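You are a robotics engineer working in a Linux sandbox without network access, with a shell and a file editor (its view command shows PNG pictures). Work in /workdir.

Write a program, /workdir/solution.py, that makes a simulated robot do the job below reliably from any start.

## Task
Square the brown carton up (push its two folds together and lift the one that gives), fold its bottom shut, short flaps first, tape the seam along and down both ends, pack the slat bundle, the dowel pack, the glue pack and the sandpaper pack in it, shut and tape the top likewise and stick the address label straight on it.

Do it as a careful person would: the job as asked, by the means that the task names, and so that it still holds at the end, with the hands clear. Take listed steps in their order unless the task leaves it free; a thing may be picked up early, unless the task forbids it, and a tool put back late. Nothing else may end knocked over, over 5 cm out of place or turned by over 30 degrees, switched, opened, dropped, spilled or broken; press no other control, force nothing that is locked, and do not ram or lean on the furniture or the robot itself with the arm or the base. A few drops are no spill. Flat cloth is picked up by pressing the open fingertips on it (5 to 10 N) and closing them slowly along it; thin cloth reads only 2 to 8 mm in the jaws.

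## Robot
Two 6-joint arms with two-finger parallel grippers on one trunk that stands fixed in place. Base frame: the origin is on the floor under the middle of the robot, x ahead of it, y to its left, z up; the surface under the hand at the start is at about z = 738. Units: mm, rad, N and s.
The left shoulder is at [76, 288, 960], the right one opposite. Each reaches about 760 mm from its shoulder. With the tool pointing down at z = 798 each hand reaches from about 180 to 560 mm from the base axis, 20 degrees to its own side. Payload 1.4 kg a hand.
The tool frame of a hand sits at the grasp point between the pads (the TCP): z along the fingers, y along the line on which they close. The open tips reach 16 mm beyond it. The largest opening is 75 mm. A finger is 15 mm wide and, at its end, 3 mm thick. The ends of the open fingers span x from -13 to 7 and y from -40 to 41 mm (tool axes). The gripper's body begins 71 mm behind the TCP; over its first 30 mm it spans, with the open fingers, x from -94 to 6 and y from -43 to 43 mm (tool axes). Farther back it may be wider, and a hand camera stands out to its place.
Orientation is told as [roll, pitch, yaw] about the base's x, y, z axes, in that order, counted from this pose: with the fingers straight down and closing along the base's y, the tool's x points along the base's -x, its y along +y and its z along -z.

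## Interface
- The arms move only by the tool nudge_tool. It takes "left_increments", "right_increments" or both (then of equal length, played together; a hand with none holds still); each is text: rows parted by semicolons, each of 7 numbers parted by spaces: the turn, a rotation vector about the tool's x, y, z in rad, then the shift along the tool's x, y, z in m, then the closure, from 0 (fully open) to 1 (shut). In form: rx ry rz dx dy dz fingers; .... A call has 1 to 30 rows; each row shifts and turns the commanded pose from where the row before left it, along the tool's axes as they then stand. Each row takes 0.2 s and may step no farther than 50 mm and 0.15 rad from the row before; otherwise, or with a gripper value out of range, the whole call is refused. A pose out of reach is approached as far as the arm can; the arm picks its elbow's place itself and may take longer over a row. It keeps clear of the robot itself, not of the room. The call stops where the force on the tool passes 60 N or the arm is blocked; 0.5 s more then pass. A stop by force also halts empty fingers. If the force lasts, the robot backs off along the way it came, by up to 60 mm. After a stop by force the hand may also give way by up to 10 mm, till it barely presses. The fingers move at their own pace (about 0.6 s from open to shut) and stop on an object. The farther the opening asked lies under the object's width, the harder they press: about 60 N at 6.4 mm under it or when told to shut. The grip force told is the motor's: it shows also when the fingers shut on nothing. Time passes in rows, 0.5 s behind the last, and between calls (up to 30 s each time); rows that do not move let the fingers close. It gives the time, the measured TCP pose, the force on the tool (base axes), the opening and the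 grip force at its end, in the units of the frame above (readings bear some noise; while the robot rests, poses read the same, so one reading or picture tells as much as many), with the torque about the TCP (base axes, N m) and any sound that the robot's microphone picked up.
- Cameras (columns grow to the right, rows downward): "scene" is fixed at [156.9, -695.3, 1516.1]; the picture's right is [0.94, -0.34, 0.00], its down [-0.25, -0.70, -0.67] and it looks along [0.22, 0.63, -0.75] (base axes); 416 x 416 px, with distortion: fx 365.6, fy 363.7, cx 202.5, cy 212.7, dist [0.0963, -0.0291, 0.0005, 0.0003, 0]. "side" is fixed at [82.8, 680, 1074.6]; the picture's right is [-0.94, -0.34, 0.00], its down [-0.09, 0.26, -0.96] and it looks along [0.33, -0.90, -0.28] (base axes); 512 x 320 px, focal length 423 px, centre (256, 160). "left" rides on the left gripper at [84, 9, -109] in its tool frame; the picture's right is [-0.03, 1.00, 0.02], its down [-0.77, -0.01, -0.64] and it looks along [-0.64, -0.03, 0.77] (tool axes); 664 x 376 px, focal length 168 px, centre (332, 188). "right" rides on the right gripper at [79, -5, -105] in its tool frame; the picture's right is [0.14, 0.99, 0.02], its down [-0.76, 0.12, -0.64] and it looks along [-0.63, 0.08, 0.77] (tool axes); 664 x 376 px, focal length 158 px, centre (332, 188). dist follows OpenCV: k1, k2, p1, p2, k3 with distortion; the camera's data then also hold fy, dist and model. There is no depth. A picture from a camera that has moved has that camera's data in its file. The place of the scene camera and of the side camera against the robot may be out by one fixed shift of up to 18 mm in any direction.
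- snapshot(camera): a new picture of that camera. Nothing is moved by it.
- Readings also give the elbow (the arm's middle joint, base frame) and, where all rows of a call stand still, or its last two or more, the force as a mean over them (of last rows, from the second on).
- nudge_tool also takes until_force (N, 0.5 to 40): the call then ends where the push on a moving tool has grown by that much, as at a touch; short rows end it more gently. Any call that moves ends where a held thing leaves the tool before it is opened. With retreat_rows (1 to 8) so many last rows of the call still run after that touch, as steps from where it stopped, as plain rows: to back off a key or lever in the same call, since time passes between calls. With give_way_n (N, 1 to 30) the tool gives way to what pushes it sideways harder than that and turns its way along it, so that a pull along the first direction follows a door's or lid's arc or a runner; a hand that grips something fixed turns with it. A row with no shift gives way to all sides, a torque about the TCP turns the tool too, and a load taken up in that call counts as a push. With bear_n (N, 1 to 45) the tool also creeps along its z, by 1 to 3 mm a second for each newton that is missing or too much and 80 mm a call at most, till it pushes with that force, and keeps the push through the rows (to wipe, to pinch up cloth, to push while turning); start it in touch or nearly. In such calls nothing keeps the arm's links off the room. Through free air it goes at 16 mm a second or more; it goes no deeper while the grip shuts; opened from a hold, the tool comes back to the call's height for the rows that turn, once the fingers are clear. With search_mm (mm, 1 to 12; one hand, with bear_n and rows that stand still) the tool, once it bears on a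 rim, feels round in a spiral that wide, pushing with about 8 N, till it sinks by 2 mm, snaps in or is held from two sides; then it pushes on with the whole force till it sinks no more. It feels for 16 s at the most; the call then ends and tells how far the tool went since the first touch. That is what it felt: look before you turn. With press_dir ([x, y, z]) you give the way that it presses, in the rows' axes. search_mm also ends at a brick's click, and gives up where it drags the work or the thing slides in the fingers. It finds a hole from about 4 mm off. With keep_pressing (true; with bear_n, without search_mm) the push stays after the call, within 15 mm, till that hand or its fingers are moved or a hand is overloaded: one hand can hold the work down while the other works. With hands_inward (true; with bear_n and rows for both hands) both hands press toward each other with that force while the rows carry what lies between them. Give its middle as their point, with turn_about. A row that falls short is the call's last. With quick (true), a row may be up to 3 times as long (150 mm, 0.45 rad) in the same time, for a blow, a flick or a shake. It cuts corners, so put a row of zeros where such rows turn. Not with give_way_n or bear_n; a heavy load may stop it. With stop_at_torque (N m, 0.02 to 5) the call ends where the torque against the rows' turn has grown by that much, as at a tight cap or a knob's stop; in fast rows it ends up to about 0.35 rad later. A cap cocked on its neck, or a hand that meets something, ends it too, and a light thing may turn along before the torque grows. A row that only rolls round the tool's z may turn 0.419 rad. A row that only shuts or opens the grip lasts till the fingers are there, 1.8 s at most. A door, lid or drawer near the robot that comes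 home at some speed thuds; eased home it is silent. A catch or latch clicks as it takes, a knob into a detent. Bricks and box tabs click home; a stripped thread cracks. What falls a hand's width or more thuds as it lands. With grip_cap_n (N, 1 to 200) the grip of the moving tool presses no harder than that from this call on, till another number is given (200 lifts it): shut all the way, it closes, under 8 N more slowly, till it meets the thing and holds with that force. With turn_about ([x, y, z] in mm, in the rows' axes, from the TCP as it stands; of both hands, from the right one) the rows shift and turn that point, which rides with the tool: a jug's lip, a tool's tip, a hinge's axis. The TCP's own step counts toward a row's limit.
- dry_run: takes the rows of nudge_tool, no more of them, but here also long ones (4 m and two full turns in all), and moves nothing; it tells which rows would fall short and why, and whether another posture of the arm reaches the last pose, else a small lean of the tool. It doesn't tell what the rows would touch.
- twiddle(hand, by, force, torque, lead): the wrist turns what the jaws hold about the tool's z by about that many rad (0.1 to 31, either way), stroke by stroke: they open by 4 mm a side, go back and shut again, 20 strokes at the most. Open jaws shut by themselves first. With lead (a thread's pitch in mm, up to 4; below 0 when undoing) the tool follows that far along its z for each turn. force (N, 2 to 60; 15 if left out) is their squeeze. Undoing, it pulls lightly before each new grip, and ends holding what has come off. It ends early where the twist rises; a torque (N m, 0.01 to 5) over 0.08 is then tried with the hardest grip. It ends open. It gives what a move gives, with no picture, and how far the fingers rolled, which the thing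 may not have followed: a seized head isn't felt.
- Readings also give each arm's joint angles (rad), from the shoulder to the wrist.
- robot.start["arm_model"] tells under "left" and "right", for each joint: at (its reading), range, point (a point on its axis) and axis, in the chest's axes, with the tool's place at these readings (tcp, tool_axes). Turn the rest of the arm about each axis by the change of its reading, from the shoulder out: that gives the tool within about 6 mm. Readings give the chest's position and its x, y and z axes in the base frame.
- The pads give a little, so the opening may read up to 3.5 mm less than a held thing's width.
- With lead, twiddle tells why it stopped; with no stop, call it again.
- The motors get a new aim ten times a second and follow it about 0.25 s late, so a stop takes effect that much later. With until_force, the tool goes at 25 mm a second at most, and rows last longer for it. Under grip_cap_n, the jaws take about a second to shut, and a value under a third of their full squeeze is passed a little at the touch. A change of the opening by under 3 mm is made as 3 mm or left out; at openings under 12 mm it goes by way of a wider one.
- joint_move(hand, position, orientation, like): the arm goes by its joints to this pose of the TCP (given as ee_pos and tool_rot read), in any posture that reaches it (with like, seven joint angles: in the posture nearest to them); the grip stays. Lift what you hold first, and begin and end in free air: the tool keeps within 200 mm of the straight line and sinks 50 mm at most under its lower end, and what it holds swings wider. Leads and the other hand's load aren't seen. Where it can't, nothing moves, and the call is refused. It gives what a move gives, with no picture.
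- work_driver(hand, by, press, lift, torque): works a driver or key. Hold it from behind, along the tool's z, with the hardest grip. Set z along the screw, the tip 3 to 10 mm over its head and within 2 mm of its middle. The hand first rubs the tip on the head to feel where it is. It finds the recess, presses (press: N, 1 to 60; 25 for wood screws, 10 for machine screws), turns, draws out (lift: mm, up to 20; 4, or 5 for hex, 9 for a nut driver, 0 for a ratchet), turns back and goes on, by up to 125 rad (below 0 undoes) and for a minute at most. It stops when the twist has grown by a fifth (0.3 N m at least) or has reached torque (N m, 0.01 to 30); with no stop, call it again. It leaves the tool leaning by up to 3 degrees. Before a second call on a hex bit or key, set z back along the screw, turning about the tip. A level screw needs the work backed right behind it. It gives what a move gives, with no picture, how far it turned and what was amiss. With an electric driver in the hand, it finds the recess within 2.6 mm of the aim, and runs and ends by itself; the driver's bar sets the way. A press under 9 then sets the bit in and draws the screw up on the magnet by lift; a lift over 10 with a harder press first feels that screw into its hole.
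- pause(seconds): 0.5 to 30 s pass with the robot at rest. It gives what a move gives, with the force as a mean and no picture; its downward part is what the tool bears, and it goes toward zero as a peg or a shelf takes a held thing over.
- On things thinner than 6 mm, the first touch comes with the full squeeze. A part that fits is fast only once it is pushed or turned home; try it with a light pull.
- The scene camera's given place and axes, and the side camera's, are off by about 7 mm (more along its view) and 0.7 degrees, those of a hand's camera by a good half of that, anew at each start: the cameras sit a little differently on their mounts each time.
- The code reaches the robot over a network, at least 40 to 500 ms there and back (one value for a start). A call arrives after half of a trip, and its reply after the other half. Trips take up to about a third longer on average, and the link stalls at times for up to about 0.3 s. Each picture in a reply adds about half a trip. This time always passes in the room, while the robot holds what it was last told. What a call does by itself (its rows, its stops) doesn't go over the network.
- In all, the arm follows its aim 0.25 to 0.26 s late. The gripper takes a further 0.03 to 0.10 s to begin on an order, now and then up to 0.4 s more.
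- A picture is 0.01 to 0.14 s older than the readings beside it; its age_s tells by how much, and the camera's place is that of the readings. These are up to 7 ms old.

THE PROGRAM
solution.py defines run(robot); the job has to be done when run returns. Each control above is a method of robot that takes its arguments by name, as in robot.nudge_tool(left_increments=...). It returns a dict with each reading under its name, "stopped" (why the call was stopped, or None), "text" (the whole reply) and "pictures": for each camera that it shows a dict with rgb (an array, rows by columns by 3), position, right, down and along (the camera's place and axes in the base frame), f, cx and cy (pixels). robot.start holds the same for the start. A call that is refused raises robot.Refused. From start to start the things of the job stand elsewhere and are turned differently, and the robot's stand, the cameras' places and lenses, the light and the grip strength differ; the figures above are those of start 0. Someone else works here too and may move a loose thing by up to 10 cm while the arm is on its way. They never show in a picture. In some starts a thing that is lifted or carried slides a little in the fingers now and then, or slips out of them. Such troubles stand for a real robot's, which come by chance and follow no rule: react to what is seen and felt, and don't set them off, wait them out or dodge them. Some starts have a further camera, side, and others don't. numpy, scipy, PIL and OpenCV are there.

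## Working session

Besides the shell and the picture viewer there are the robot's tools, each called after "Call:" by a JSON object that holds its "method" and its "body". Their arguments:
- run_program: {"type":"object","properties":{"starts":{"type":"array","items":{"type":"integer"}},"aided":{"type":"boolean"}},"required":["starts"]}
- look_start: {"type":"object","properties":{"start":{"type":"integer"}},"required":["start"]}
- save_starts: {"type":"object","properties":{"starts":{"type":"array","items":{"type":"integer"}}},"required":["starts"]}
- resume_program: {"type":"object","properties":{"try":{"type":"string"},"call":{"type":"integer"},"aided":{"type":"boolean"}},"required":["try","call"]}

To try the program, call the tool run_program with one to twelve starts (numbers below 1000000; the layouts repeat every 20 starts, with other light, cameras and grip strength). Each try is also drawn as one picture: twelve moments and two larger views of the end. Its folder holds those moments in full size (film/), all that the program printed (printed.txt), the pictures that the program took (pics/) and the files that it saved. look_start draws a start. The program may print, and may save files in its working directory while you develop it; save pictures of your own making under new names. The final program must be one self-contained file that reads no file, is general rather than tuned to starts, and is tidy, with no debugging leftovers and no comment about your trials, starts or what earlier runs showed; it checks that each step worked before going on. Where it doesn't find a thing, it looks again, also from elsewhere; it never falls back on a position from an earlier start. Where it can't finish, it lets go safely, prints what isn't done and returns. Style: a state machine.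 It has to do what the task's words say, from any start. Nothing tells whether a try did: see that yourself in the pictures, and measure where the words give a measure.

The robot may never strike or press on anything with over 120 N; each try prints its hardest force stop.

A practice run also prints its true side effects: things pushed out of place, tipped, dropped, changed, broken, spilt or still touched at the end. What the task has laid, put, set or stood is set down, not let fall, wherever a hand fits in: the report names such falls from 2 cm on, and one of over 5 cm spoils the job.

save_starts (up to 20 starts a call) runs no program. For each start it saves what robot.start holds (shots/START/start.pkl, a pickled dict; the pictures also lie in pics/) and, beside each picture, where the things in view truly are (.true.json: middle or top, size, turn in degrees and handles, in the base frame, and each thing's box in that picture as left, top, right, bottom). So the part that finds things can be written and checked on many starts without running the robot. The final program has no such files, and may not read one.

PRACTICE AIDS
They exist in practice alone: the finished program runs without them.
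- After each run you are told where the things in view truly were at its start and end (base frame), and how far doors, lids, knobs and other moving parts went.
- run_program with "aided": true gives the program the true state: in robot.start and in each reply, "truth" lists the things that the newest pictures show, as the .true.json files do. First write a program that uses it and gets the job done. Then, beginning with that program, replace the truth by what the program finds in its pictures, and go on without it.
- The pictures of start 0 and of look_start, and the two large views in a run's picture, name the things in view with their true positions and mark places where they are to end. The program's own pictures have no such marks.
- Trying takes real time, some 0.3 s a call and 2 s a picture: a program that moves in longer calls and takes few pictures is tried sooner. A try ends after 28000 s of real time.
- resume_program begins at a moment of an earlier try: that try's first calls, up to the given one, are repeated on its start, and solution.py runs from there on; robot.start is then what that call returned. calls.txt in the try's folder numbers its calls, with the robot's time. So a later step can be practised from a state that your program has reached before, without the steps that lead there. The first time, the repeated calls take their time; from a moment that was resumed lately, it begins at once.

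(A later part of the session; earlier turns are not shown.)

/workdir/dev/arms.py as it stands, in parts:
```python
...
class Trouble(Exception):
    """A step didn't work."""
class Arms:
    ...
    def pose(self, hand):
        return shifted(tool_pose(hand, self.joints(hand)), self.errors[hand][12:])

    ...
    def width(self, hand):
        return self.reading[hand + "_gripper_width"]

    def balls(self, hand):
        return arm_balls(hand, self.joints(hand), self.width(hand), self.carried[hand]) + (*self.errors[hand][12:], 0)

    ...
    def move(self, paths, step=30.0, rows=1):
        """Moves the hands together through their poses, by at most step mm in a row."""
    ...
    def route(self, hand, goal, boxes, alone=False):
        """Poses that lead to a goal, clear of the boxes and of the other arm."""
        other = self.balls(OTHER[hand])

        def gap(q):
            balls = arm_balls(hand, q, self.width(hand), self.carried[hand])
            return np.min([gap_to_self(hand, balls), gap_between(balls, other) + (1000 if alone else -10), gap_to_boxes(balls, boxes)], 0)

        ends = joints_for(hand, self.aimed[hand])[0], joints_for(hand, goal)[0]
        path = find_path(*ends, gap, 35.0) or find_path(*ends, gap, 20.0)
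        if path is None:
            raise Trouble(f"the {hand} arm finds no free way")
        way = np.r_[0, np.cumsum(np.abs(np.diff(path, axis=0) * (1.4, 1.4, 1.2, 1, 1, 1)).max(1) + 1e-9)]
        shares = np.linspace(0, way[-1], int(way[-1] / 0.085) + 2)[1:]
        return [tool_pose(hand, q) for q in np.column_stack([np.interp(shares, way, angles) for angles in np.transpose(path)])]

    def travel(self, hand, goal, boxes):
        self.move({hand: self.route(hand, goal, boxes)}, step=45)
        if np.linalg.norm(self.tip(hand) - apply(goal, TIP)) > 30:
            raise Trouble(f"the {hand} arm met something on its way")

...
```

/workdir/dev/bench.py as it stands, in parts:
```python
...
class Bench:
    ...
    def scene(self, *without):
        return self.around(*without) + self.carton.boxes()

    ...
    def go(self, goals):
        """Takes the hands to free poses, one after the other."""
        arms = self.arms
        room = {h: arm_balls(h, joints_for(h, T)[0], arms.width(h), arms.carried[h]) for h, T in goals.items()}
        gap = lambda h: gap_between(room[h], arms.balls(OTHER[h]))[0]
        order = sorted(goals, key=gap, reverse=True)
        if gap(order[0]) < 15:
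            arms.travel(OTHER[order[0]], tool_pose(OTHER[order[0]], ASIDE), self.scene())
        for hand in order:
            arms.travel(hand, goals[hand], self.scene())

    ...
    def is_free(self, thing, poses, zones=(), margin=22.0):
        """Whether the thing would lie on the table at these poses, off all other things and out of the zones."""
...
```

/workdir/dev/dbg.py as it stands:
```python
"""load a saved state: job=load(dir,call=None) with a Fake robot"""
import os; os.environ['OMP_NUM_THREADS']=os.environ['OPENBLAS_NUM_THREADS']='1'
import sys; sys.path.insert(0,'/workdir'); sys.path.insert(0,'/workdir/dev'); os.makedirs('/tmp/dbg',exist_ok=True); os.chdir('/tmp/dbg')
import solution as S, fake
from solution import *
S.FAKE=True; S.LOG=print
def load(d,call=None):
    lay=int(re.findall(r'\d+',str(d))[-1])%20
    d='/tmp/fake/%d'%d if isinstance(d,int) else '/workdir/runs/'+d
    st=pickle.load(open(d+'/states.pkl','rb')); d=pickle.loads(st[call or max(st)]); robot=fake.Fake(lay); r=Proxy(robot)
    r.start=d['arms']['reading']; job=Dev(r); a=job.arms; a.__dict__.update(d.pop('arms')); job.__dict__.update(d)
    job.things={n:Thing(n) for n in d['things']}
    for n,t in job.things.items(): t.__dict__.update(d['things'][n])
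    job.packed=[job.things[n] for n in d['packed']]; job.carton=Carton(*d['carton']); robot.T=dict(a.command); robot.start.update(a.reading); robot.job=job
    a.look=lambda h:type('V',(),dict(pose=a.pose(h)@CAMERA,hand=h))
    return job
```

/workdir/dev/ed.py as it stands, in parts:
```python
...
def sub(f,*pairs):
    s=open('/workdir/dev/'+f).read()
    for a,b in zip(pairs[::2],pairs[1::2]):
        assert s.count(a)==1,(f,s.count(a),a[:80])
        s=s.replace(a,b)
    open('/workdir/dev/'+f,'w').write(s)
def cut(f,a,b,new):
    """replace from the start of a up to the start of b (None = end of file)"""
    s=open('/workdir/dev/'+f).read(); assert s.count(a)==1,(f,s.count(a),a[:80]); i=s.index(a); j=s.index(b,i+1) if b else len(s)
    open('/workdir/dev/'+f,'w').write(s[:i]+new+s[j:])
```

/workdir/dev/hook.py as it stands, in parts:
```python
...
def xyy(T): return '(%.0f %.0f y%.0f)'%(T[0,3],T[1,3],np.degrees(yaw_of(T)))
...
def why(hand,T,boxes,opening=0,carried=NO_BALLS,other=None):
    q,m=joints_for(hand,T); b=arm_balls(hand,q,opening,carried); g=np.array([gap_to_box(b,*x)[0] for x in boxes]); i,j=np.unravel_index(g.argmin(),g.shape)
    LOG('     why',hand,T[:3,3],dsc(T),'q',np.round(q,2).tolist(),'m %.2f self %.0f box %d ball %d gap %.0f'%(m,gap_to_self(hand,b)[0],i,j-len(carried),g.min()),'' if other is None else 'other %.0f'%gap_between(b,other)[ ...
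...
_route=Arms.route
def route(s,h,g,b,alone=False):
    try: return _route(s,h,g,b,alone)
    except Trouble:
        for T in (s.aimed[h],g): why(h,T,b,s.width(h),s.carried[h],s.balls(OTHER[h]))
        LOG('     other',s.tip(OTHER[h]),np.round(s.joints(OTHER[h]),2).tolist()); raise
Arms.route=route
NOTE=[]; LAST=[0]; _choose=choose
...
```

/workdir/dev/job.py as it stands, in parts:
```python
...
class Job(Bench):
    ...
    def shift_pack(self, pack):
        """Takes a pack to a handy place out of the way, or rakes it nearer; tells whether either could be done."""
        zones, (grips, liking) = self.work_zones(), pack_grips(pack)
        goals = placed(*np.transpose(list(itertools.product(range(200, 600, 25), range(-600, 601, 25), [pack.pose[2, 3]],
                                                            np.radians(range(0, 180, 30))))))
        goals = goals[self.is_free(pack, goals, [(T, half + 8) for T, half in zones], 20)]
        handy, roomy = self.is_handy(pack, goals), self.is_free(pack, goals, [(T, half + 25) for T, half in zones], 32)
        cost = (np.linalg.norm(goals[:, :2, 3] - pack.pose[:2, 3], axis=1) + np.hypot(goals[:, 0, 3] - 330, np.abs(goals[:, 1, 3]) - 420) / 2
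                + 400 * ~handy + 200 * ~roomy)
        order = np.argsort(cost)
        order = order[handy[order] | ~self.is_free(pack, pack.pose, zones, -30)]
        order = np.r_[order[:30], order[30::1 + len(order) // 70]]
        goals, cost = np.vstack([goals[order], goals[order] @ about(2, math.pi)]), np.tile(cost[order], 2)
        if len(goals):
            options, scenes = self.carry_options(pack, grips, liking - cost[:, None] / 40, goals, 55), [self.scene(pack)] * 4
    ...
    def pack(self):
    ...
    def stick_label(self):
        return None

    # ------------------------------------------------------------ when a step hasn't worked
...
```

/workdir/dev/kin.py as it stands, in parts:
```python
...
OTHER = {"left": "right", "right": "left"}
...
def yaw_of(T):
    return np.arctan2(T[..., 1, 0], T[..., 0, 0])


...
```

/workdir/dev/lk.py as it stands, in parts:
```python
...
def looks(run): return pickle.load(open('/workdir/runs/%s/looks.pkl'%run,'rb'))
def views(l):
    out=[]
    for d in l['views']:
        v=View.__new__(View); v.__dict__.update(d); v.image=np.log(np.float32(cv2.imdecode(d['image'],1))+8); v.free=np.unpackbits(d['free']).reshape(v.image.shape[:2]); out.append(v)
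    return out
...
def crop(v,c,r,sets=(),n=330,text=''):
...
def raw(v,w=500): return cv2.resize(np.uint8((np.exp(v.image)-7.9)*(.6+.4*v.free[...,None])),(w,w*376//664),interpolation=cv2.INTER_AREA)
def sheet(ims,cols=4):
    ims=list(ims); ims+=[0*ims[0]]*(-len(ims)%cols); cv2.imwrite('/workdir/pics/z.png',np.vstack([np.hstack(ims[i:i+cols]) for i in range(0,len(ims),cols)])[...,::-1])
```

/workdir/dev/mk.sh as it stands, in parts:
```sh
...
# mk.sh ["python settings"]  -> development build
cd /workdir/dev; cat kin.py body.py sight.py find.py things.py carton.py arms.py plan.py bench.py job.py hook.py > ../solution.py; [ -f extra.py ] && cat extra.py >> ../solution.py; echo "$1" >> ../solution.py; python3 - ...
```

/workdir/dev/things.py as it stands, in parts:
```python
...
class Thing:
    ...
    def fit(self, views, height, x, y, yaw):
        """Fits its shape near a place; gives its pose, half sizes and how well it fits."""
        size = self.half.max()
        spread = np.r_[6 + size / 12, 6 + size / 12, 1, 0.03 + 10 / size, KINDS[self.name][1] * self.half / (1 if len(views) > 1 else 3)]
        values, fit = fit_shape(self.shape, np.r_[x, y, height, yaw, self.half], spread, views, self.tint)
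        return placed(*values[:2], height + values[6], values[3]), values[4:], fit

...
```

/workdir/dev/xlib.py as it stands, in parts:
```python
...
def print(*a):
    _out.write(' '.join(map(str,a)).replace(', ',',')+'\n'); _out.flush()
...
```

```bash
cd /workdir/dev; python3 - <<'E'
from ed import *
sub('job.py','''        goals = goals[self.is_free(pack, goals, [(T, half + 8) for T, half in zones], 20)]
''','''        goals = goals[self.is_free(pack, goals, [(T, half + 8) for T, half in zones], 20) & (goals[:, 1, 3] * pack.pose[1, 3] > -20000)]
''')
sub('bench.py','''        if gap(order[0]) < 15:
            arms.travel''','''        if gap(order[0]) < 15 or not arms.route(order[0], goals[order[0]], self.scene()):
            arms.travel''')
sub('arms.py','''            raise Trouble(f"the {hand} arm finds no free way")
''','''            return None
''','''clear of the boxes and of the other arm."""''','''clear of the boxes and of the other arm; None if there is no way."""''',
'''        self.move({hand: self.route(hand, goal, boxes)}, step=45)
''','''        path = self.route(hand, goal, boxes)
        if not path:
            raise Trouble(f"the {hand} arm finds no free way")
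        self.move({hand: path}, step=45)
''')
cut('hook.py','    try: return _route(s,h,g,b,alone)','Arms.route=route','''    p=_route(s,h,g,b,alone)
    if not p:
        for T in (s.aimed[h],g): why(h,T,b,s.width(h),s.carried[h],s.balls(OTHER[h]))
    return p
''')
E
./mk.sh "STOP=('fold_short',0)"; python3 fake.py 15 0 1 2 3 4
```

```text
0 == fold_short call 112 t 0 cpu 4 lim 0 STOP fold_short
15 == clear_space call 116 t 0 cpu 5 lim 0 STOP clear_space
1 == fold_short call 99 t 0 cpu 4 lim 0 STOP fold_short
2 == fold_short call 128 t 0 cpu 6 lim 0 STOP fold_short
3 == fold_short call 110 t 0 cpu 5 lim 1 STOP fold_short
4 == fold_short call 116 t 0 cpu 5 lim 0 STOP fold_short
```

```bash
cd /workdir/dev; tail -22 /tmp/fake/15/out.txt | cut -c1-200; grep -B3 '!!' /tmp/fake/3/out.txt; python3 top.py square 15
```

```text
   34 plan move the glue pack 56 l az21 tilt30 cam[-8 -3 -5]
== clear_space call 44 t 0 cpu 1
   44 plan move the dowel pack 36 l az-146 tilt15 cam[-8 -5 3]
== clear_space call 54 t 0 cpu 2
== lay_out call 54 t 0 cpu 2
   54 plan push it along 29 l az0 tilt10 cam[-9 5 -2] r az0 tilt0 cam[-7 -7 0]
== clear_space call 63 t 0 cpu 3
   63 plan push it along 31 l az0 tilt20 cam[-2 -10 -1]
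== clear_space call 68 t 0 cpu 3
   68 plan move the dowel pack 37 l az-90 tilt15 cam[-0 -10 3]
== clear_space call 78 t 0 cpu 4
   78 plan push it along 31 l az0 tilt20 cam[-2 -10 -1]
== clear_space call 84 t 0 cpu 4
   84 plan move the dowel pack 37 l az-90 tilt15 cam[-0 -10 3]
== clear_space call 94 t 0 cpu 4
   94 plan push it along 31 l az0 tilt20 cam[-2 -10 -1]
== clear_space call 100 t 0 cpu 5
   100 plan move the dowel pack 37 l az-90 tilt15 cam[-0 -10 3]
== clear_space call 110 t 0 cpu 5
   110 plan push it along 31 l az0 tilt20 cam[-2 -10 -1]
== clear_space call 116 t 0 cpu 5
STOP clear_space
   53 plan move the sandpaper pack 42 l az-51 tilt42 cam[-5 6 -7]
== clear_space call 63 t 0 cpu 4
== square call 63 t 0 cpu 4
   >> 94 !! limit right [0.82, 1.38, 0.34, 1.18, 1.16, 0.72]
```

Call:
{"method": "run_program", "body": {"starts": [0,1,2], "aided": true}}

```text
start 0: the program ran to its end; ended at 292 s after 150 calls; force stops 0; side effects: carton back is still touched; picture: runs/055_start0/film.png
truly, at the start (base frame, mm): brown carton middle [326.0, -129.0, 740.0], turned -94.0 degrees; slat bundle middle [342.0, 55.0, 750.0], turned -11.0 degrees; brown carton inside top [281.0, -125.0, 827.0], turned -94.0 degrees; dowel pack middle [316.0, 240.0, 754.0], turned -93.0 degrees; glue pack middle [571.0, -87.0, 755.0], turned 47.0 degrees; sandpaper pack middle [569.0, 123.0, 750.0], turned 93.0 degrees; address label middle [509.0, -488.0, 814.0], turned -94.0 degrees; brown carton back wall middle [313.0, -298.0, 750.0], turned to 178.0 degrees (shut 90.0, open 0.0); brown carton back top flap middle [407.0, -305.0, 750.0], turned to 0.0 degrees (shut 90.0, open 0.0); brown carton right wall middle [310.0, -333.0, 743.0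], turned to 2.0 degrees (shut 90.0, open 0.0); brown carton right top flap middle [400.0, -340.0, 743.0], turned to -0.0 degrees (shut 90.0, open 0.0); brown carton back bottom flap middle [219.0, -291.0, 750.0], turned to 0.0 degrees (shut 90.0, open 0.0); brown carton left wall middle [328.0, -94.0, 747.0], turned to 2.0 degrees (shut 90.0, open 0.0); brown carton right bottom flap middle [221.0, -326.0, 743.0], turned to -0.0 degrees (shut 90.0, open 0.0); brown carton front top flap middle [419.0, -136.0, 740.0], turned to 0.0 degrees (shut 90.0, open 0.0); brown carton left bottom flap middle [239.0, -87.0, 747.0], turned to 0.0 degrees (shut 90.0, open 0.0)
truly, at the end (base frame, mm): brown carton middle [350.0, 64.0, 740.0], turned -91.0 degrees; slat bundle middle [324.0, 374.0, 750.0], turned 0.0 degrees; brown carton inside top [306.0, 64.0, 827.0], turned -91.0 degrees; dowel pack middle [521.0, 297.0, 754.0], turned -91.0 degrees; glue pack middle [550.0, -323.0, 755.0], turned -89.0 degrees; sandpaper pack middle [573.0, 174.0, 750.0], turned 89.0 degrees; address label middle [509.0, -488.0, 814.0], turned -94.0 degrees; brown carton right wall middle [348.0, -141.0, 743.0], turned to 2.0 degrees (shut 90.0, open 0.0); brown carton right bottom flap middle [258.0, -140.0, 743.0], turned to -0.1 degrees (shut 90.0, open 0.0); brown carton back wall middle [348.0, -106.0, 750.0], turned to 178.0 degrees (shut 90.0, open 0.0); brown carton left wall middle [351.0, 99.0, 747.0], turned to 2.0 degrees (shut 90.0, open 0.0); brown carton back bottom flap middle [255.0, -105.0, 750.0], turned to 0.1 degrees (shut 90.0, open 0.0); brown carton back top flap middle [442.0, -107.0, 750.0], turned to 0.3 degrees (shut 90.0, open 0.0); brown carton left bottom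 flap middle [261.0, 100.0, 747.0], turned to 0.2 degrees (shut 90.0, open 0.0); brown carton left top flap middle [441.0, 98.0, 748.0], turned to -0.5 degrees (shut 90.0, open 0.0); brown carton front bottom flap middle [257.0, 65.0, 741.0], turned to 0.2 degrees (shut 90.0, open 0.0)
truly, parts that move: brown carton back wall turns from 90 (shut) to 0 (open) degrees: 178 at the start, 149.9 to 178 on the way, 178 at the end; brown carton back top flap turns from 90 (shut) to 0 (open) degrees: 0 at the start, 0 to 0.3 on the way, 0.3 at the end; brown carton right wall turns from 90 (shut) to 0 (open) degrees: 2 at the start, 2 to 30.1 on the way, 2 at the end; brown carton right top flap turns from 90 (shut) to 0 (open) degrees: -0 at the start, -0 to -0 on the way, 0 at the end; brown carton back bottom flap turns from 90 (shut) to 0 (open) degrees: 0 at the start, 0 to 0.1 on the way, 0.1 at the end; brown carton left wall turns from 90 (shut) to 0 (open) degrees: 2 at the start, 2 to 30.1 on the way, 2 at the end; brown carton right bottom flap turns from 90 (shut) to 0 (open) degrees: -0 at the start, -0.1 to -0 on the way, -0.1 at the end; brown carton front top flap turns from 90 (shut) to 0 (open) degrees: 0 at the start, 0 to 0.8 on the way, 0.8 at the end

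start 1: the program ran to its end; ended at 309 s after 160 calls; force stops 0; side effects: none; picture: runs/055_start1/film.png
truly, at the start (base frame, mm): brown carton middle [365.0, 106.0, 750.0], turned -54.0 degrees; slat bundle middle [406.0, 437.0, 760.0], turned -125.0 degrees; brown carton inside top [329.0, 80.0, 836.0], turned -54.0 degrees; dowel pack middle [254.0, 376.0, 764.0], turned 35.0 degrees; glue pack middle [581.0, 242.0, 765.0], turned -59.0 degrees; sandpaper pack middle [598.0, 100.0, 760.0], turned 136.0 degrees; address label middle [758.0, -226.0, 823.0], turned -83.0 degrees; brown carton front bottom flap middle [289.0, 51.0, 750.0], turned to 0.0 degrees (shut 90.0, open 0.0); brown carton back bottom flap middle [390.0, -86.0, 760.0], turned to 0.0 degrees (shut 90.0, open 0.0); brown carton left bottom flap middle [272.0, 81.0, 757.0], turned to 0.0 degrees (shut 90.0, open 0.0); brown carton right bottom flap middle [413.0, -112.0, 753.0], turned to -0.0 degrees (shut 90.0, open 0.0); brown carton left top flap middle [417.0, 188.0, 757.0], turned to 0.0 degrees (shut 90.0, open 0.0); brown carton left wall middle [344.0, 135.0, 757.0], turned to 2.0 degrees (shut 90.0, open 0.0); brown carton back wall middle [465.0, -31.0, 760.0], turned to 178.0 degrees (shut 90.0, open 0.0); brown carton front top flap middle [441.0, 162.0, 750.0], turned to 0.0 degrees (shut 90.0, open 0.0); brown carton right wall middle [486.0, -59.0, 753.0], turned to 2.0 degrees (shut 90.0, open 0.0)
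truly, at the end (base frame, mm): brown carton middle [392.0, 142.0, 750.0], turned -87.0 degrees; slat bundle middle [424.0, 427.0, 760.0], turned -180.0 degrees; brown carton inside top [348.0, 139.0, 836.0], turned -87.0 degrees; dowel pack middle [254.0, 376.0, 764.0], turned 35.0 degrees; glue pack middle [276.0, 521.0, 765.0], turned 0.0 degrees; sandpaper pack middle [425.0, 526.0, 760.0], turned 180.0 degrees; address label middle [758.0, -226.0, 823.0], turned -83.0 degrees; brown carton left top flap middle [480.0, 181.0, 757.0], turned to 0.0 degrees (shut 90.0, open 0.0); brown carton left wall middle [390.0, 177.0, 757.0], turned to 2.0 degrees (shut 90.0, open 0.0); brown carton front top flap middle [486.0, 146.0, 750.0], turned to 0.0 degrees (shut 90.0, open 0.0); brown carton right wall middle [403.0, -63.0, 753.0], turned to 2.0 degrees (shut 90.0, open 0.0); brown carton back wall middle [401.0, -28.0, 760.0], turned to 178.0 degrees (shut 90.0, open 0.0); brown carton right bottom flap middle [313.0, -68.0, 753.0], turned to -0.0 degrees (shut 90.0, open 0.0); brown carton back bottom flap middle [307.0, -33.0, 760.0], turned to 0.0 degrees (shut 90.0, open 0.0); brown carton left bottom flap middle [301.0, 172.0, 757.0], turned to 0.0 degrees (shut 90.0, open 0.0); brown carton right top flap middle [493.0, -59.0, 753.0], turned to -0.0 degrees (shut 90.0, open 0.0)
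truly, parts that move: brown carton front bottom flap turns from 90 (shut) to 0 (open) degrees: 0 at the start, 0 to 0 on the way, 0 at the end; brown carton back bottom flap turns from 90 (shut) to 0 (open) degrees: 0 at the start, 0 to 0 on the way, 0 at the end; brown carton left bottom flap turns from 90 (shut) to 0 (open) degrees: 0 at the start, 0 to 0 on the way, 0 at the end; brown carton right bottom flap turns from 90 (shut) to 0 (open) degrees: -0 at the start, -0 to -0 on the way, -0 at the end; brown carton left top flap turns from 90 (shut) to 0 (open) degrees: 0 at the start, 0 to 0 on the way, 0 at the end; brown carton left wall turns from 90 (shut) to 0 (open) degrees: 2 at the start, 2 to 2 on the way, 2 at the end; brown carton back wall turns from 90 (shut) to 0 (open) degrees: 178 at the start, 178 to 178 on the way, 178 at the end; brown carton front top flap turns from 90 (shut) to 0 (open) degrees: 0 at the start, 0 to 0 on the way, 0 at the end

start 2: the program ran to its end; ended at 153 s after 78 calls; force stops 0; side effects: none; picture: runs/055_start2/film.png
truly, at the start (base frame, mm): brown carton middle [310.0, -5.0, 750.0], turned -101.0 degrees; slat bundle middle [300.0, 189.0, 760.0], turned 173.0 degrees; brown carton inside top [267.0, 4.0, 837.0], turned -101.0 degrees; dowel pack middle [563.0, 44.0, 764.0], turned 70.0 degrees; glue pack middle [467.0, 284.0, 765.0], turned -17.0 degrees; sandpaper pack middle [375.0, 353.0, 760.0], turned -146.0 degrees; address label middle [450.0, -384.0, 824.0], turned -101.0 degrees; brown carton left wall middle [317.0, 29.0, 757.0], turned to 2.0 degrees (shut 90.0, open 0.0); brown carton front bottom flap middle [218.0, 13.0, 750.0], turned to 0.0 degrees (shut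 90.0, open 0.0); brown carton back wall middle [278.0, -172.0, 760.0], turned to 178.0 degrees (shut 90.0, open 0.0); brown carton left bottom flap middle [229.0, 47.0, 757.0], turned to 0.0 degrees (shut 90.0, open 0.0); brown carton back bottom flap middle [185.0, -154.0, 760.0], turned to 0.0 degrees (shut 90.0, open 0.0); brown carton front top flap middle [402.0, -23.0, 750.0], turned to 0.0 degrees (shut 90.0, open 0.0); brown carton left top flap middle [405.0, 12.0, 757.0], turned to 0.0 degrees (shut 90.0, open 0.0); brown carton back top flap middle [370.0, -190.0, 760.0], turned to 0.0 degrees (shut 90.0, open 0.0); red tape gun middle [244.0, -445.0, 777.0], turned 3.0 degrees
truly, at the end (base frame, mm): brown carton middle [310.0, -5.0, 750.0], turned -101.0 degrees; slat bundle middle [342.0, 473.0, 760.0], turned -179.0 degrees; brown carton inside top [267.0, 4.0, 837.0], turned -101.0 degrees; dowel pack middle [563.0, 44.0, 764.0], turned 70.0 degrees; glue pack middle [486.0, 234.0, 765.0], turned -19.0 degrees; sandpaper pack middle [526.0, 397.0, 760.0], turned -90.0 degrees; address label middle [450.0, -384.0, 824.0], turned -101.0 degrees; brown carton back wall middle [278.0, -172.0, 760.0], turned to 178.0 degrees (shut 90.0, open 0.0); brown carton back top flap middle [370.0, -190.0, 760.0], turned to 0.0 degrees (shut 90.0, open 0.0); brown carton left top flap middle [405.0, 12.0, 757.0], turned to 0.0 degrees (shut 90.0, open 0.0); brown carton back bottom flap middle [185.0, -154.0, 760.0], turned to 0.0 degrees (shut 90.0, open 0.0); brown carton front top flap middle [402.0, -23.0, 750.0], turned to 0.0 degrees (shut 90.0, open 0.0); brown carton left wall middle [317.0, 29.0, 757.0], turned to 2.0 degrees (shut 90.0, open 0.0);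 brown carton front bottom flap middle [218.0, 13.0, 750.0], turned to 0.0 degrees (shut 90.0, open 0.0); brown carton left bottom flap middle [229.0, 47.0, 757.0], turned to 0.0 degrees (shut 90.0, open 0.0); label feeder middle [475.0, -389.0, 786.0], turned -101.0 degrees
truly, parts that move: brown carton left wall turns from 90 (shut) to 0 (open) degrees: 2 at the start, 2 to 2 on the way, 2 at the end; brown carton front bottom flap turns from 90 (shut) to 0 (open) degrees: 0 at the start, 0 to 0 on the way, 0 at the end; brown carton back wall turns from 90 (shut) to 0 (open) degrees: 178 at the start, 178 to 178 on the way, 178 at the end; brown carton left bottom flap turns from 90 (shut) to 0 (open) degrees: 0 at the start, 0 to 0 on the way, 0 at the end; brown carton back bottom flap turns from 90 (shut) to 0 (open) degrees: 0 at the start, 0 to 0 on the way, 0 at the end; brown carton front top flap turns from 90 (shut) to 0 (open) degrees: 0 at the start, 0 to 0 on the way, 0 at the end; brown carton left top flap turns from 90 (shut) to 0 (open) degrees: 0 at the start, 0 to 0 on the way, 0 at the end; brown carton back top flap turns from 90 (shut) to 0 (open) degrees: 0 at the start, 0 to 0 on the way, 0 at the end
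```

```bash
cd /workdir; cat > dev/o.sh <<'E'
#!/bin/bash
# o.sh RUN [FROMCALL]: compact log of all starts of a run
for d in /workdir/runs/$1*; do echo "## $(basename $d)"; awk -v f=${2:-0} '{ if ($1=="==") c=$4; if (c>=f) print }' $d/out.txt | sed -e 's/ cam\[[^]]*\]//g' -e 's/ t [0-9]* cpu.*//' -e 's/^ *//' -e 's/ call / /' | grep -v '^== clear_space' | cut -c1-170; done
E
cat > dev/m.sh <<'E'
#!/bin/bash
# m.sh RUNDIR FROM TO
awk -v a=$2 -v b=$3 '$1>=a && $1<=b' /workdir/runs/$1/moves.txt | sed -e 's/ w0//g' -e 's/-0\b/0/g'
E
chmod +x dev/*.sh; dev/o.sh 055 30
```

```text
## 055_start0
== choose_places 32
floor 735.8 C(315 -216 y-95 p90 s88|0 0 0 0) flat(380 0 y-90) work(370 0 y-65)
32 plan move the slat bundle 63 l az0 tilt0
35 see slat  1 True (344 56 y169) d7 err [2 1 -0] fit 0.47/0.33
44 see slat  1 True (326 374 y179) d3 err [2 -0 -1] fit 0.53/0.33
44 plan move the glue pack 62 r az46 tilt30
47 see glue  1 True (571 -90 y47) d3 err [-0 -3 -0] fit 0.53/0.35
56 see glue  1 True (547 -324 y-90) d4 err [-3 -1 -1] fit 0.55/0.35
56 plan move the dowel pack 61 l az0 tilt0
59 see dowel 1 True (316 241 y86) d1 err [-0 1 -1] fit 0.38/0.40
68 see dowel 1 True (524 300 y90) d2 err [-0 3 0] fit 0.41/0.40
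== lay_out 68
68 plan push it along 29 l az0 tilt0 r az0 tilt0
74 glance C(319 -213 y-94 p90 s88|-0 0 0 0) [3] 
81 inspect C(376 -8 y-89 p90 s88|-0 0 0 0) [3] 
81 plan push it along 31 l az0 tilt20
84 see sandp 1 True (569 125 y93) d5 err [0 2 0] fit 0.44/0.51
90 see sandp 2 True (546 134 y99) d38 err [-0 0 0] fit 0.49/0.51
90 plan move the sandpaper pack 34 l az-81 tilt30
93 see sandp 1 True (545 134 y98) d4 err [-1 0 -1] fit 0.32/0.51
102 see sandp 1 True (576 150 y90) d1 err [1 0 -0] fit 0.32/0.51
102 plan push it along 31 l az0 tilt20
105 see sandp 1 True (576 152 y91) d3 err [1 2 1] fit 0.46/0.51
111 see sandp 2 True (553 162 y96) d37 err [1 1 0] fit 0.44/0.51
111 plan move the sandpaper pack 38 l az-84 tilt15
114 see sandp 1 True (552 160 y96) d2 err [-0 -1 0] fit 0.38/0.51
123 see sandp 1 True (574 176 y89) d4 err [1 2 -0] fit 0.42/0.51
== square 123
128 glance C(376 -8 y-89 p90 s88|-0 0 0 0) [] 
TROUBLE 138 square the left fingers have slipped off the fold 38 ['open_folds', 'raise_to']
peek 139 C(366 -32 y-88 p90 s60|-0 0 0 0)  [358 158 19] [370 -166 66]
145 inspect C(341 -12 y-93 p90 s75|0 0 0 0) [] TILT 8 
== square 145
149 glance C(349 -21 y-91 p90 s88|-0 0 0 0) [] 
TROUBLE 149 square the carton has moved 38 ['push_over', 'glance']
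peek 150 C(349 -21 y-91 p90 s88|-0 0 0 0)  [352 211 48] [335 -203 17]
## 055_start1
== choose_places 32
floor 743.7 C(413 38 y-53 p90 s88|0 0 0 0) flat(400 40 y-90) work(370 0 y-65)
32 plan move the slat bundle 66 l az0 tilt0
35 see slat  1 True (406 440 y55) d4 err [-0 3 0] fit 0.59/0.47
44 see slat  1 True (423 427 y0) d3 err [-1 -0 0] fit 0.59/0.47
44 plan move the sandpaper pack 58 l az-45 tilt30
47 see sandp 1 True (598 99 y136) d6 err [-0 -1 0] fit 0.45/0.45
56 see sandp 1 True (427 528 y-179) d5 err [2 2 1] fit 0.43/0.45
56 plan move the glue pack 56 l az-59 tilt30
59 see glue  1 True (581 245 y121) d4 err [-0 3 -0] fit 0.23/0.32
68 see glue  1 True (276 523 y179) d4 err [0 2 -1] fit 0.27/0.32
== lay_out 68
68 plan push it along 29 l az0 tilt0 r az72 tilt10
73 glance C(415 38 y-54 p90 s88|-0 0 0 0) [3] 
80 inspect C(393 40 y-82 p90 s88|-0 0 0 0) [1, 0] 
== lay_out 80
80 plan push it along 29 l az0 tilt0 r az0 tilt0
84 glance C(393 41 y-82 p90 s88|-0 0 0 0) [3] 
90 inspect C(392 45 y-82 p90 s88|-0 0 0 0) [3] 
== lay_out 90
90 plan push it along 29 l az0 tilt0 r az0 tilt0
94 glance C(392 46 y-82 p90 s88|-0 0 0 0) [3] 
100 inspect C(393 46 y-83 p90 s88|-0 0 0 0) [3] 
== lay_out 100
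100 plan push it along 29 l az0 tilt0 r az0 tilt0
104 glance C(393 47 y-83 p90 s88|-0 0 0 0) [3] 
110 inspect C(393 48 y-84 p90 s88|-0 0 0 0) [] 
== lay_out 110
110 plan push it along 29 l az0 tilt0 r az0 tilt0
114 glance C(393 49 y-84 p90 s88|-0 0 0 0) [3] 
120 inspect C(395 51 y-85 p90 s88|-0 0 0 0) [] 
== lay_out 120
120 plan push it along 29 l az0 tilt0 r az0 tilt0
124 glance C(395 52 y-85 p90 s88|-0 0 0 0) [3] 
130 inspect C(395 54 y-85 p90 s88|-0 0 0 0) [] 
== lay_out 130
130 plan push it along 29 l az0 tilt0 r az0 tilt0
134 glance C(395 55 y-85 p90 s88|-0 0 0 0) [3] 
140 inspect C(395 55 y-86 p90 s88|-0 0 0 0) [] 
== lay_out 140
140 plan push it along 29 l az0 tilt0 r az0 tilt0
144 glance C(396 56 y-86 p90 s88|-0 0 0 0) [3] 
150 inspect C(396 58 y-87 p90 s88|-0 0 0 0) [] 
== lay_out 150
150 plan push it along 29 l az0 tilt0 r az0 tilt0
154 glance C(396 58 y-87 p90 s88|-0 0 0 0) [3] 
160 inspect C(397 57 y-87 p90 s88|-0 0 0 0) [3] 
STOP clear_space
## 055_start2
== choose_places 32
floor 744.0 C(294 -88 y-100 p90 s88|0 0 0 0) flat(380 60 y-85) work(370 0 y-65)
32 plan move the slat bundle 62 l az0 tilt0
35 see slat  1 True (310 190 y-7) d11 err [10 1 -0] fit 0.31/0.19
44 see slat  1 True (349 475 y1) d2 err [7 2 -0] fit 0.31/0.19
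44 plan move the sandpaper pack 63 l az0 tilt0
47 see sandp 1 True (375 357 y33) d1 err [-0 4 -1] fit 0.47/0.30
56 see sandp 1 True (525 402 y90) d3 err [-1 5 -0] fit 0.49/0.30
56 plan move the glue pack 56 l az0 tilt0
59 see glue  1 True (487 227 y160) d65 err [1 -7 -1] fit 0.45/0.30
63 see glue  2 True (484 232 y161) d59 err [-2 -2 -0] fit 0.48/0.30
TROUBLE 63 clear_space the glue pack has moved 56 ['shift_pack', 'pick', 'check_on']
peek 64 C(294 -89 y-101 p90 s88|0 0 0 0)  [521 241 85] [202 -256 143]
70 inspect C(294 -89 y-101 p90 s88|0 0 0 0) [0] 
70 plan move the glue pack 58 l az0 tilt0
73 see glue  1 False (484 232 y161) d0 err [-2 -2 -0] fit 0.03/0.30
77 see glue  2 True (483 232 y161) d2 err [-3 -2 -0] fit 0.45/0.30
TROUBLE 77 clear_space the glue pack has moved 58 ['shift_pack', 'pick', 'check_on']
peek 78 C(294 -89 y-101 p90 s88|0 0 0 0)  [513 147 110] [314 -172 172]
```

```bash
cd /workdir; dev/m.sh 055_start0 124 140; dev/m.sh 055_start1 70 88; cat dev/lk.py dev/find.py
```

```text
124 l [572 174 59] e[-2 -1 -4] F[1 2 0]
125 r [377 -236 44] e[-1 1 -1] F[-2 1 0]
126 l [371 218 43] e[-2 -2 -2] F[1 0 0]
129 l [372 217 5] e[-1 -3 14] F[-1 0 4] | r [379 -235 3] e[0 2 12] F[-2 -1 7]
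130 l [370 213 5] e[-3 -3 2] F[0 0 2] | r [379 -232 4] e[0 0 3] F[1 -2 2]
131 l [371 208 5] e[-2 -3 1] F[1 1 0] | r [379 -226 9] e[0 2 1] F[0 -1 -1]
132 l [372 205 4] e[-1 -3 0] F[0 1 -1] | r [380 -223 8] e[1 1 1] F[1 -1 -1]
133 l [373 194 5] e[-1 7 1] F[-1 6 4] | r [381 -213 3] e[2 -10 -3] F[0 -4 1]
134 l [373 194 5] e[3 12 -4] F[0 4 1] | r [381 -214 2] e[4 -15 -10] F[1 -6 -2]
135 l [372 194 4] e[4 17 -8] F[0 7 3] | r [380 -213 21] e[5 -21 -17] F[1 -6 0]
136 l [371 194 4] e[7 30 -18] F[0 12 1] | r [381 -212 23] e[10 -33 -23] F[0 -11 -1]
137 l [371 194 3] e[10 39 -26] F[0 19 1] | r [380 -211 28] e[12 -42 -31] F[1 -17 2]
138 l [358 158 19] e[0 15 -20] F[0 6 -2] | r [370 -166 66] e[6 -10 -6] F[1 -4 0]
140 l [353 181 67] e[-4 3 -10] F[-1 2 -2]
70 r [546 -142 50] e[-3 1 1] F[-3 -1 1]
71 l [280 217 50] e[3 -2 1] F[0 1 0]
74 l [315 236 5] e[-90 10 10] F[-7 0 10] | r [460 -161 8] e[53 -18 9] F[2 -3 4]
75 l [345 247 4] e[-60 20 10] F[-8 2 9] | r [432 -166 9] e[25 -23 10] F[1 -4 6]
76 l [397 263 45] e[-3 -3 -4] F[0 0 0] | r [398 -187 47] e[-2 -1 -2] F[0 0 -1]
77 l [449 143 161] e[-1 3 -5] F[-1 0 -1]
79 r [472 -110 210] e[-3 -4 -5] F[0 -1 -1]
81 l [365 259 51] e[4 -4 2] F[1 -1 0]
82 r [425 -182 52] e[0 2 3] F[0 1 0]
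85 l [362 255 4] e[-43 29 10] F[-5 4 6] | r [424 -164 3] e[20 -18 3] F[2 -5 6]
86 l [397 264 47] e[-3 -2 -2] F[0 0 -1] | r [397 -184 47] e[-3 2 -2] F[1 0 1]
87 l [449 143 161] e[0 3 -5] F[-2 0 -1]
"""looks loader: L=looks('051_start0'); views(l); crop(); sheet()"""
from dbg import *
import glob
def looks(run): return pickle.load(open('/workdir/runs/%s/looks.pkl'%run,'rb'))
def views(l):
    out=[]
    for d in l['views']:
        v=View.__new__(View); v.__dict__.update(d); v.image=np.log(np.float32(cv2.imdecode(d['image'],1))+8); v.free=np.unpackbits(d['free']).reshape(v.image.shape[:2]); out.append(v)
    return out
def stack(boxes): return np.array([b[0] for b in boxes]),np.array([b[1] for b in boxes])
def crop(v,c,r,sets=(),n=330,text=''):
    c=np.asarray(c,float); eye=v.pose[:3,3]; R=aim(c-eye,EZ); g=np.linspace(-r,r,n); X,Y=np.meshgrid(g,g); px=v.project(c+X[...,None]*R[:,1]-Y[...,None]*R[:,0])
    im=np.ascontiguousarray(np.uint8(255*(np.clip(np.exp(v.colours(px))-8,0,255)/255*(.5+.5*v.shows(px))[...,None])**.8))
    for boxes,col in sets:
        poses,halves=stack(boxes)
        b,_,u=edge_points(halves,r/20); P=np.einsum('nab,nb->na',poses[b,:3,:3],halves[b]*u)+poses[b,:3,3]; P=P[first_hit(eye,P-eye,poses,halves)>.998]
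        d=(P-eye)@R; d=d[d[:,2]>1]; d=d[:,:2]/d[:,2:]*np.linalg.norm(c-eye)/r*(n-1)/2
        for a,bb in d[np.abs(d).max(1)<n/2-1]: im[int(n/2-a),int(n/2+bb)]=col
    cv2.putText(im,text,(3,14),0,.45,(255,255,0),1); return im
def raw(v,w=500): return cv2.resize(np.uint8((np.exp(v.image)-7.9)*(.6+.4*v.free[...,None])),(w,w*376//664),interpolation=cv2.INTER_AREA)
def sheet(ims,cols=4):
    ims=list(ims); ims+=[0*ims[0]]*(-len(ims)%cols); cv2.imwrite('/workdir/pics/z.png',np.vstack([np.hstack(ims[i:i+cols]) for i in range(0,len(ims),cols)])[...,::-1])


# ---------------------------------------------------------------- fitting shapes made of boxes to pictures
def first_hit(eye, rays, poses, halves):
    """How many of its own lengths each ray goes before it meets a box."""
    start = np.einsum("ba,bac->bc", eye - poses[:, :3, 3], poses[:, :3, :3])[:, None]
    slowness = 1 / (rays @ poses[:, :3, :3] + 1e-9)
    middle, span = -start * slowness, halves[:, None] * np.abs(slowness)
    near, far = (middle - span).max(-1), (middle + span).min(-1)
    return np.where((near < far) & (far > 0), near, np.inf).min(0)


def edge_points(halves, spacing):
    """Points along the edges of boxes: the box, the edge's axis and the place in half sizes."""
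    rows = np.array([(box, axis, *np.roll(((2 * k + 1) / n - 1, u, v), axis))
                     for (box, axis), n in np.ndenumerate(np.int32(2 * halves / spacing + 0.5))
                     for k in range(n) for u in (-1, 1) for v in (-1, 1)])
    return rows[:, 0].astype(int), rows[:, 1].astype(int), rows[:, 2:]


class Outline:
    """The edges of a shape as the views see them, and how well the pictures bear them out for nearby shapes."""

    def __init__(self, shape, values, views, tint, blur, inner):
        self.shape, self.tint, self.inner, self.probes = shape, tint, inner, []
        poses, halves = (a[0] for a in shape(values[None]))
        self.box, axis, self.place = edge_points(halves, max(6.0, halves.sum() / 100))
        points, ways = self.points(values[None])[0], poses[self.box, :3, axis]
        for view in views:
            eye = view.pose[:3, 3]
            pixels = view.project(points)
            along = view.project(points + ways) - pixels
            length = np.linalg.norm(along, axis=1, keepdims=True) + 1e-6
            scale = view.f / np.linalg.norm(points - eye, axis=1, keepdims=True)
            reach = np.maximum(1.0, blur * scale)
            across = np.float32(along[:, ::-1] * (1, -1) / length * reach)
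            sides = [np.isfinite(first_hit(eye, view.rays(pixels + s * across) @ view.pose[:3, :3].T, poses, halves))
                     for s in (1, -1, 0.5 / reach, -0.5 / reach)]
            rim = (sides[0] != sides[1]) & (sides[2] != sides[3])
            used = view.shows(pixels + across) & view.shows(pixels - across) & (rim | (inner > 0))
            used &= first_hit(eye, points - eye, poses, halves) > 0.998
            if used.any():
                self.probes.append((view, used, across[used], (rim * (2.0 * sides[0] - 1))[used], np.minimum(length, 0.8)[used, 0]))

    def points(self, values):
        poses, halves = self.shape(values)
        poses = poses[..., :3, :].swapaxes(-1, -2)
        return np.concatenate([self.place[self.box == b] @ (halves[:, b, :, None] * poses[:, b, :3]) + poses[:, b, 3:]
                               for b in range(poses.shape[1])], 1)

    def support(self, values):
        points, total = self.points(values), np.zeros(len(values))
        for view, used, across, rim, weight in self.probes:
            pixels = view.project(points[:, used])
            step = view.colours(pixels + across) - view.colours(pixels - across)
            contrast = rim * (step @ self.tint)
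            total += contrast / (np.abs(contrast) + 0.3) @ weight
        return total

    def length(self):
        return sum(probe[-1].sum() for probe in self.probes)


def fit_shape(shape, guess, spread, views, tint, blurs=(12, 8, 6, 4, 3, 2, 1, 1, 1), inner=0.0):
    """The values near a guess with which a shape best fits the views, and how well it does."""
    rng, guess, spread = np.random.default_rng(0), np.array(guess, float), np.array(spread, float)
    mean, scatter = np.zeros(len(guess)), np.eye(len(guess))
    for blur in blurs:
        outline = Outline(shape, guess + mean * spread, views, tint, blur, inner)
        tries = np.vstack([mean, rng.multivariate_normal(mean, scatter, 250)])
        best = tries[np.argsort(0.3 * (tries ** 2).sum(1) - outline.support(guess + tries * spread))[:20]]
        mean, scatter = best.mean(0), 0.8 * np.cov(best.T) + 0.2 * scatter
    values = guess + mean * spread
    return values, outline.support(values[None])[0] / (outline.length() + 8)


MAP_STEP = 4.0
MAP = np.stack(np.meshgrid(np.arange(-160, 960, MAP_STEP), np.arange(-800, 720, MAP_STEP), [0.0], indexing="ij"), -1)[:, :, 0]


def colour_map(views, height):
    """The colours on a level plane, mostly from the views that look down most steeply, and where any view sees it."""
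    total, weights, points = 0.0, 0.0, MAP + (0, 0, height)
    for view in views:
        pixels = view.project(points)
        weight = view.shows(pixels) * ((view.pose[2, 3] - height) ** 2 / ((points - view.pose[:3, 3]) ** 2).sum(-1)) ** 4
        total, weights = total + weight[..., None] * view.colours(pixels), weights + weight
    return np.float32(total / (weights[..., None] + 1e-12)), weights > 1e-5


def covered(points, boxes, margin=0.0):
    """Which points lie over or under one of these upright boxes."""
    inside = np.zeros(points.shape[:-1], bool)
    for pose, half in boxes:
        inside |= (np.abs((points - pose[:3, 3]) @ pose[:3, :2]) < half[:2] + margin).all(-1)
    return inside


def spots(boxes, image, valid, allowed, yaws):
    """Where (x, y, yaw) the plan of some boxes stands out from what lies round it, and by how much; the best first."""
    size = int(max(np.linalg.norm(np.abs(pose[:2, 3]) + half[:2]) for pose, half in boxes) / MAP_STEP) + 8
    patch = MAP[:2 * size + 1, :2 * size + 1] - MAP[size, size]
    layers, scores = np.float32(np.dstack([image * valid, image * image * valid, valid])), []
    for yaw in yaws:
        turned, parts = [(about(2, yaw) @ pose, half) for pose, half in boxes], []
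        for kernel in (covered(patch, turned, -2), covered(patch, turned, 20) & ~covered(patch, turned, 4)):
            first, second, share = cv2.split(cv2.filter2D(layers, -1, np.float32(kernel / kernel.sum()), borderType=cv2.BORDER_CONSTANT))
            share = np.maximum(share, 1e-3)
            parts.append((first / share, np.sqrt(np.abs(second / share - (first / share) ** 2)), share))
        (inside, uneven, inside_share), (ring, _, ring_share) = parts
        scores.append(np.where(allowed & (inside_share > 0.5) & (ring_share > 0.3), (inside - ring - 0.5 * uneven) * inside_share, -1))
    score, best = np.max(scores, 0), np.argmax(scores, 0)
    least = max(0.5 * score.max(), 0.03)
    while score.max() > least:
        at = np.unravel_index(score.argmax(), score.shape)
        yield (*MAP[at][:2], yaws[best[at]], score[at])
        score[np.linalg.norm(MAP - MAP[at], axis=-1) < 45] = -1
```

```bash
cd /workdir/dev; cat sight.py | sed -n 1,75p; python3 - <<'E'
from lk import *
L=[l for l in looks('055_start2') if l['who']=='thing']
print([(l['call'],l['name']) for l in L])
sheet([raw(views(l)[0],560) for l in L if l['call'] in (35,59,73,77)],2)
E
```

```text
# ---------------------------------------------------------------- the arms' and cameras' errors
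JOINT_FLEX = np.radians([0, 0.05, 0.04, 0.4, 0.95, 0.7])      # per N m of the arm's own weight
ERROR_SPREAD = np.r_[np.radians([0.5, 0.6, 0.5, 2.5, 2, 2.5]), [3] * 3, [0.005] * 3, [1.5] * 3]
MIDDLE_POSTURE = vec(0, 0.42, 2.0, 0.72, 1.57, 0)


def error_modes(hand):
    """Errors of the joints, of the camera's place and turn, and of the arm's foot. They cancel at the tool in mid reach."""
    modes = np.diag(ERROR_SPREAD)
    modes[12:, :6] = -1000 * jacobian(hand, MIDDLE_POSTURE, (0, 0, 0))[:3] * ERROR_SPREAD[:6]
    return modes


def weight_torques(q):
    def energy(q):
        heights = np.r_[arm_points("right", q)[:, 2], apply(tool_pose("right", q), (-35, 0, -110))[2]]
        return 9.81e-3 * heights @ (0.6, 1.05, 0.675, 0.585, 0.75)
    return (energy(q) - np.array([energy(q + 1e-4 * e) for e in np.eye(6)])) / 1e-4


def sag(q, allowed_for=weight_torques(MIDDLE_POSTURE)):
    """How far the links bend under their weight, unseen by the motors."""
    return JOINT_FLEX * (weight_torques(q) - allowed_for)


class View:
    """A picture from a hand's camera. Its colours are logarithms, so that shade leaves their differences alone."""

    def __init__(self, hand, picture, tool, joints, openings):
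        self.hand, self.image, self.f = hand, np.log(np.float32(picture["rgb"]) + 8), picture["f"]
        self.centre = vec(picture["cx"], picture["cy"]) - 0.5
        axes = Rotation.from_matrix(np.column_stack([picture[k] for k in ("right", "down", "along")])).as_matrix()
        self.mount = inverse(tool) @ frame(picture["position"], axes)
        self.joints, self.openings = joints, openings

    def pose_with(self, errors):
        e = errors[self.hand]
        return frame(e[12:]) @ tool_pose(self.hand, self.joints[self.hand] + e[:6]) @ self.mount @ frame(e[6:9], from_rotvec(e[9:12]))

    def place(self, errors, carried={}):
        """Sets the camera's true pose and marks the pixels that the robot doesn't hide."""
        self.pose = self.pose_with(errors)
        balls = np.vstack([arm_balls(h, self.joints[h] + errors[h][:6], self.openings[h] + 16, carried.get(h, NO_BALLS))[0]
                           + (*errors[h][12:], 0) for h in HANDS])
        rows, columns = self.image.shape[:2]
        rays = self.rays(np.stack(np.meshgrid(np.arange(1.5, columns, 4), np.arange(1.5, rows, 4)), -1))
        rays /= np.linalg.norm(rays, axis=-1, keepdims=True)
        toward = apply(inverse(self.pose), balls[:, :3])
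        distance = np.linalg.norm(toward, axis=1)
        radius = balls[:, 3] + 3 + 0.03 * distance
        clear = distance > radius + 25
        hidden = (rays @ toward[clear].T > np.sqrt(distance[clear] ** 2 - radius[clear] ** 2)).any(-1)
        if self.pose[2, 3] > 900 or self.pose[0, 3] > 170:
            plate = first_hit(self.pose[:3, 3], rays.reshape(-1, 3) @ self.pose[:3, :3].T, frame([(0, 0, 825)]), vec((170, 445, 65)))
            hidden |= np.isfinite(plate).reshape(hidden.shape)
        self.free = cv2.resize(np.uint8(~hidden), (columns, rows), interpolation=cv2.INTER_NEAREST)
        return self

    def rays(self, pixels):
        return np.concatenate([(pixels - self.centre) / self.f, np.ones(pixels.shape[:-1] + (1,))], -1)

    def project(self, points):
        p = (points - self.pose[:3, 3]) @ self.pose[:3, :3]
        return np.float32(p[..., :2] / np.maximum(p[..., 2:], 1.0) * self.f + self.centre)

    def colours(self, pixels):
        return cv2.remap(self.image, pixels, None, cv2.INTER_LINEAR, borderMode=cv2.BORDER_REPLICATE)

    def shows(self, pixels):
        return cv2.remap(self.free, pixels.reshape(-1, *pixels.shape[-2:]), None, cv2.INTER_NEAREST).reshape(pixels.shape[:-1]) > 0


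PLAN_STEP, PLAN_CORNER = 1.5, vec(100, -700)
[(35, 'slat bundle'), (44, 'slat bundle'), (47, 'sandpaper pack'), (56, 'sandpaper pack'), (59, 'glue pack'), (63, 'glue pack'), (73, 'glue pack'), (77, 'glue pack')]
```

View /workdir/pics/z.png

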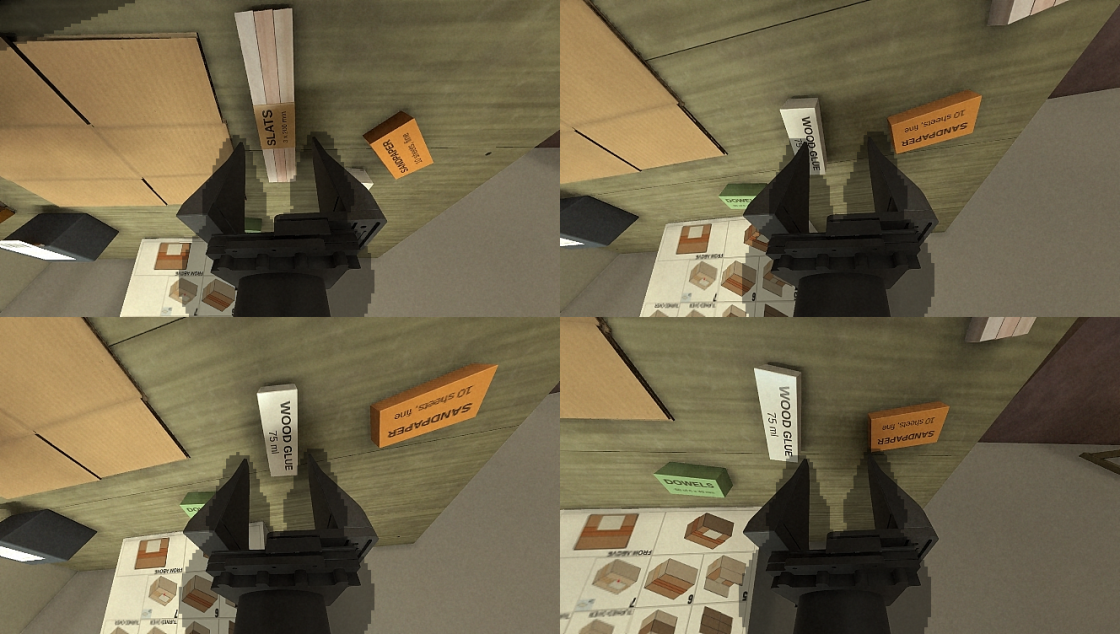

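```bash
cd /workdir/dev; python3 - <<'E'
from lk import *
job=load('055_start2',70); ims=[]
for l in looks('055_start2'):
    if l['who']=='thing' and l['call'] in (35,59,73,77):
        t=job.things[l['name']]; t.pose,t.half=l['prior'],l['half']; V=views(l)
        p,h,f=t.fit(V,job.floor,*t.pose[:2,3],yaw_of(t.pose)); print(l['call'],t.half,l['truth']['size'] if 'size' in l['truth'] else l['truth'],xyy(t.pose),xyy(p),h,'%.2f'%f)
        ims.append(crop(V[0],t.pose[:3,3],110,[([(t.pose,t.half)],(255,0,0)),([(p,h)],(0,255,0))],300))
sheet(ims)
E
```

```text
35 [100 22 12] [200.0, 45.0, 23.0] (299 191 y-7) (310 190 y-7) [100 22 12] 0.31
59 [56 18 17] [109.0, 40.0, 34.0] (467 284 y163) (467 291 y161) [56 18 17] -0.01
73 [54 17 19] [109.0, 40.0, 34.0] (484 232 y161) (489 235 y161) [53 18 19] 0.09
77 [54 17 21] [109.0, 40.0, 34.0] (484 232 y161) (483 233 y161) [53 16 21] 0.46
```

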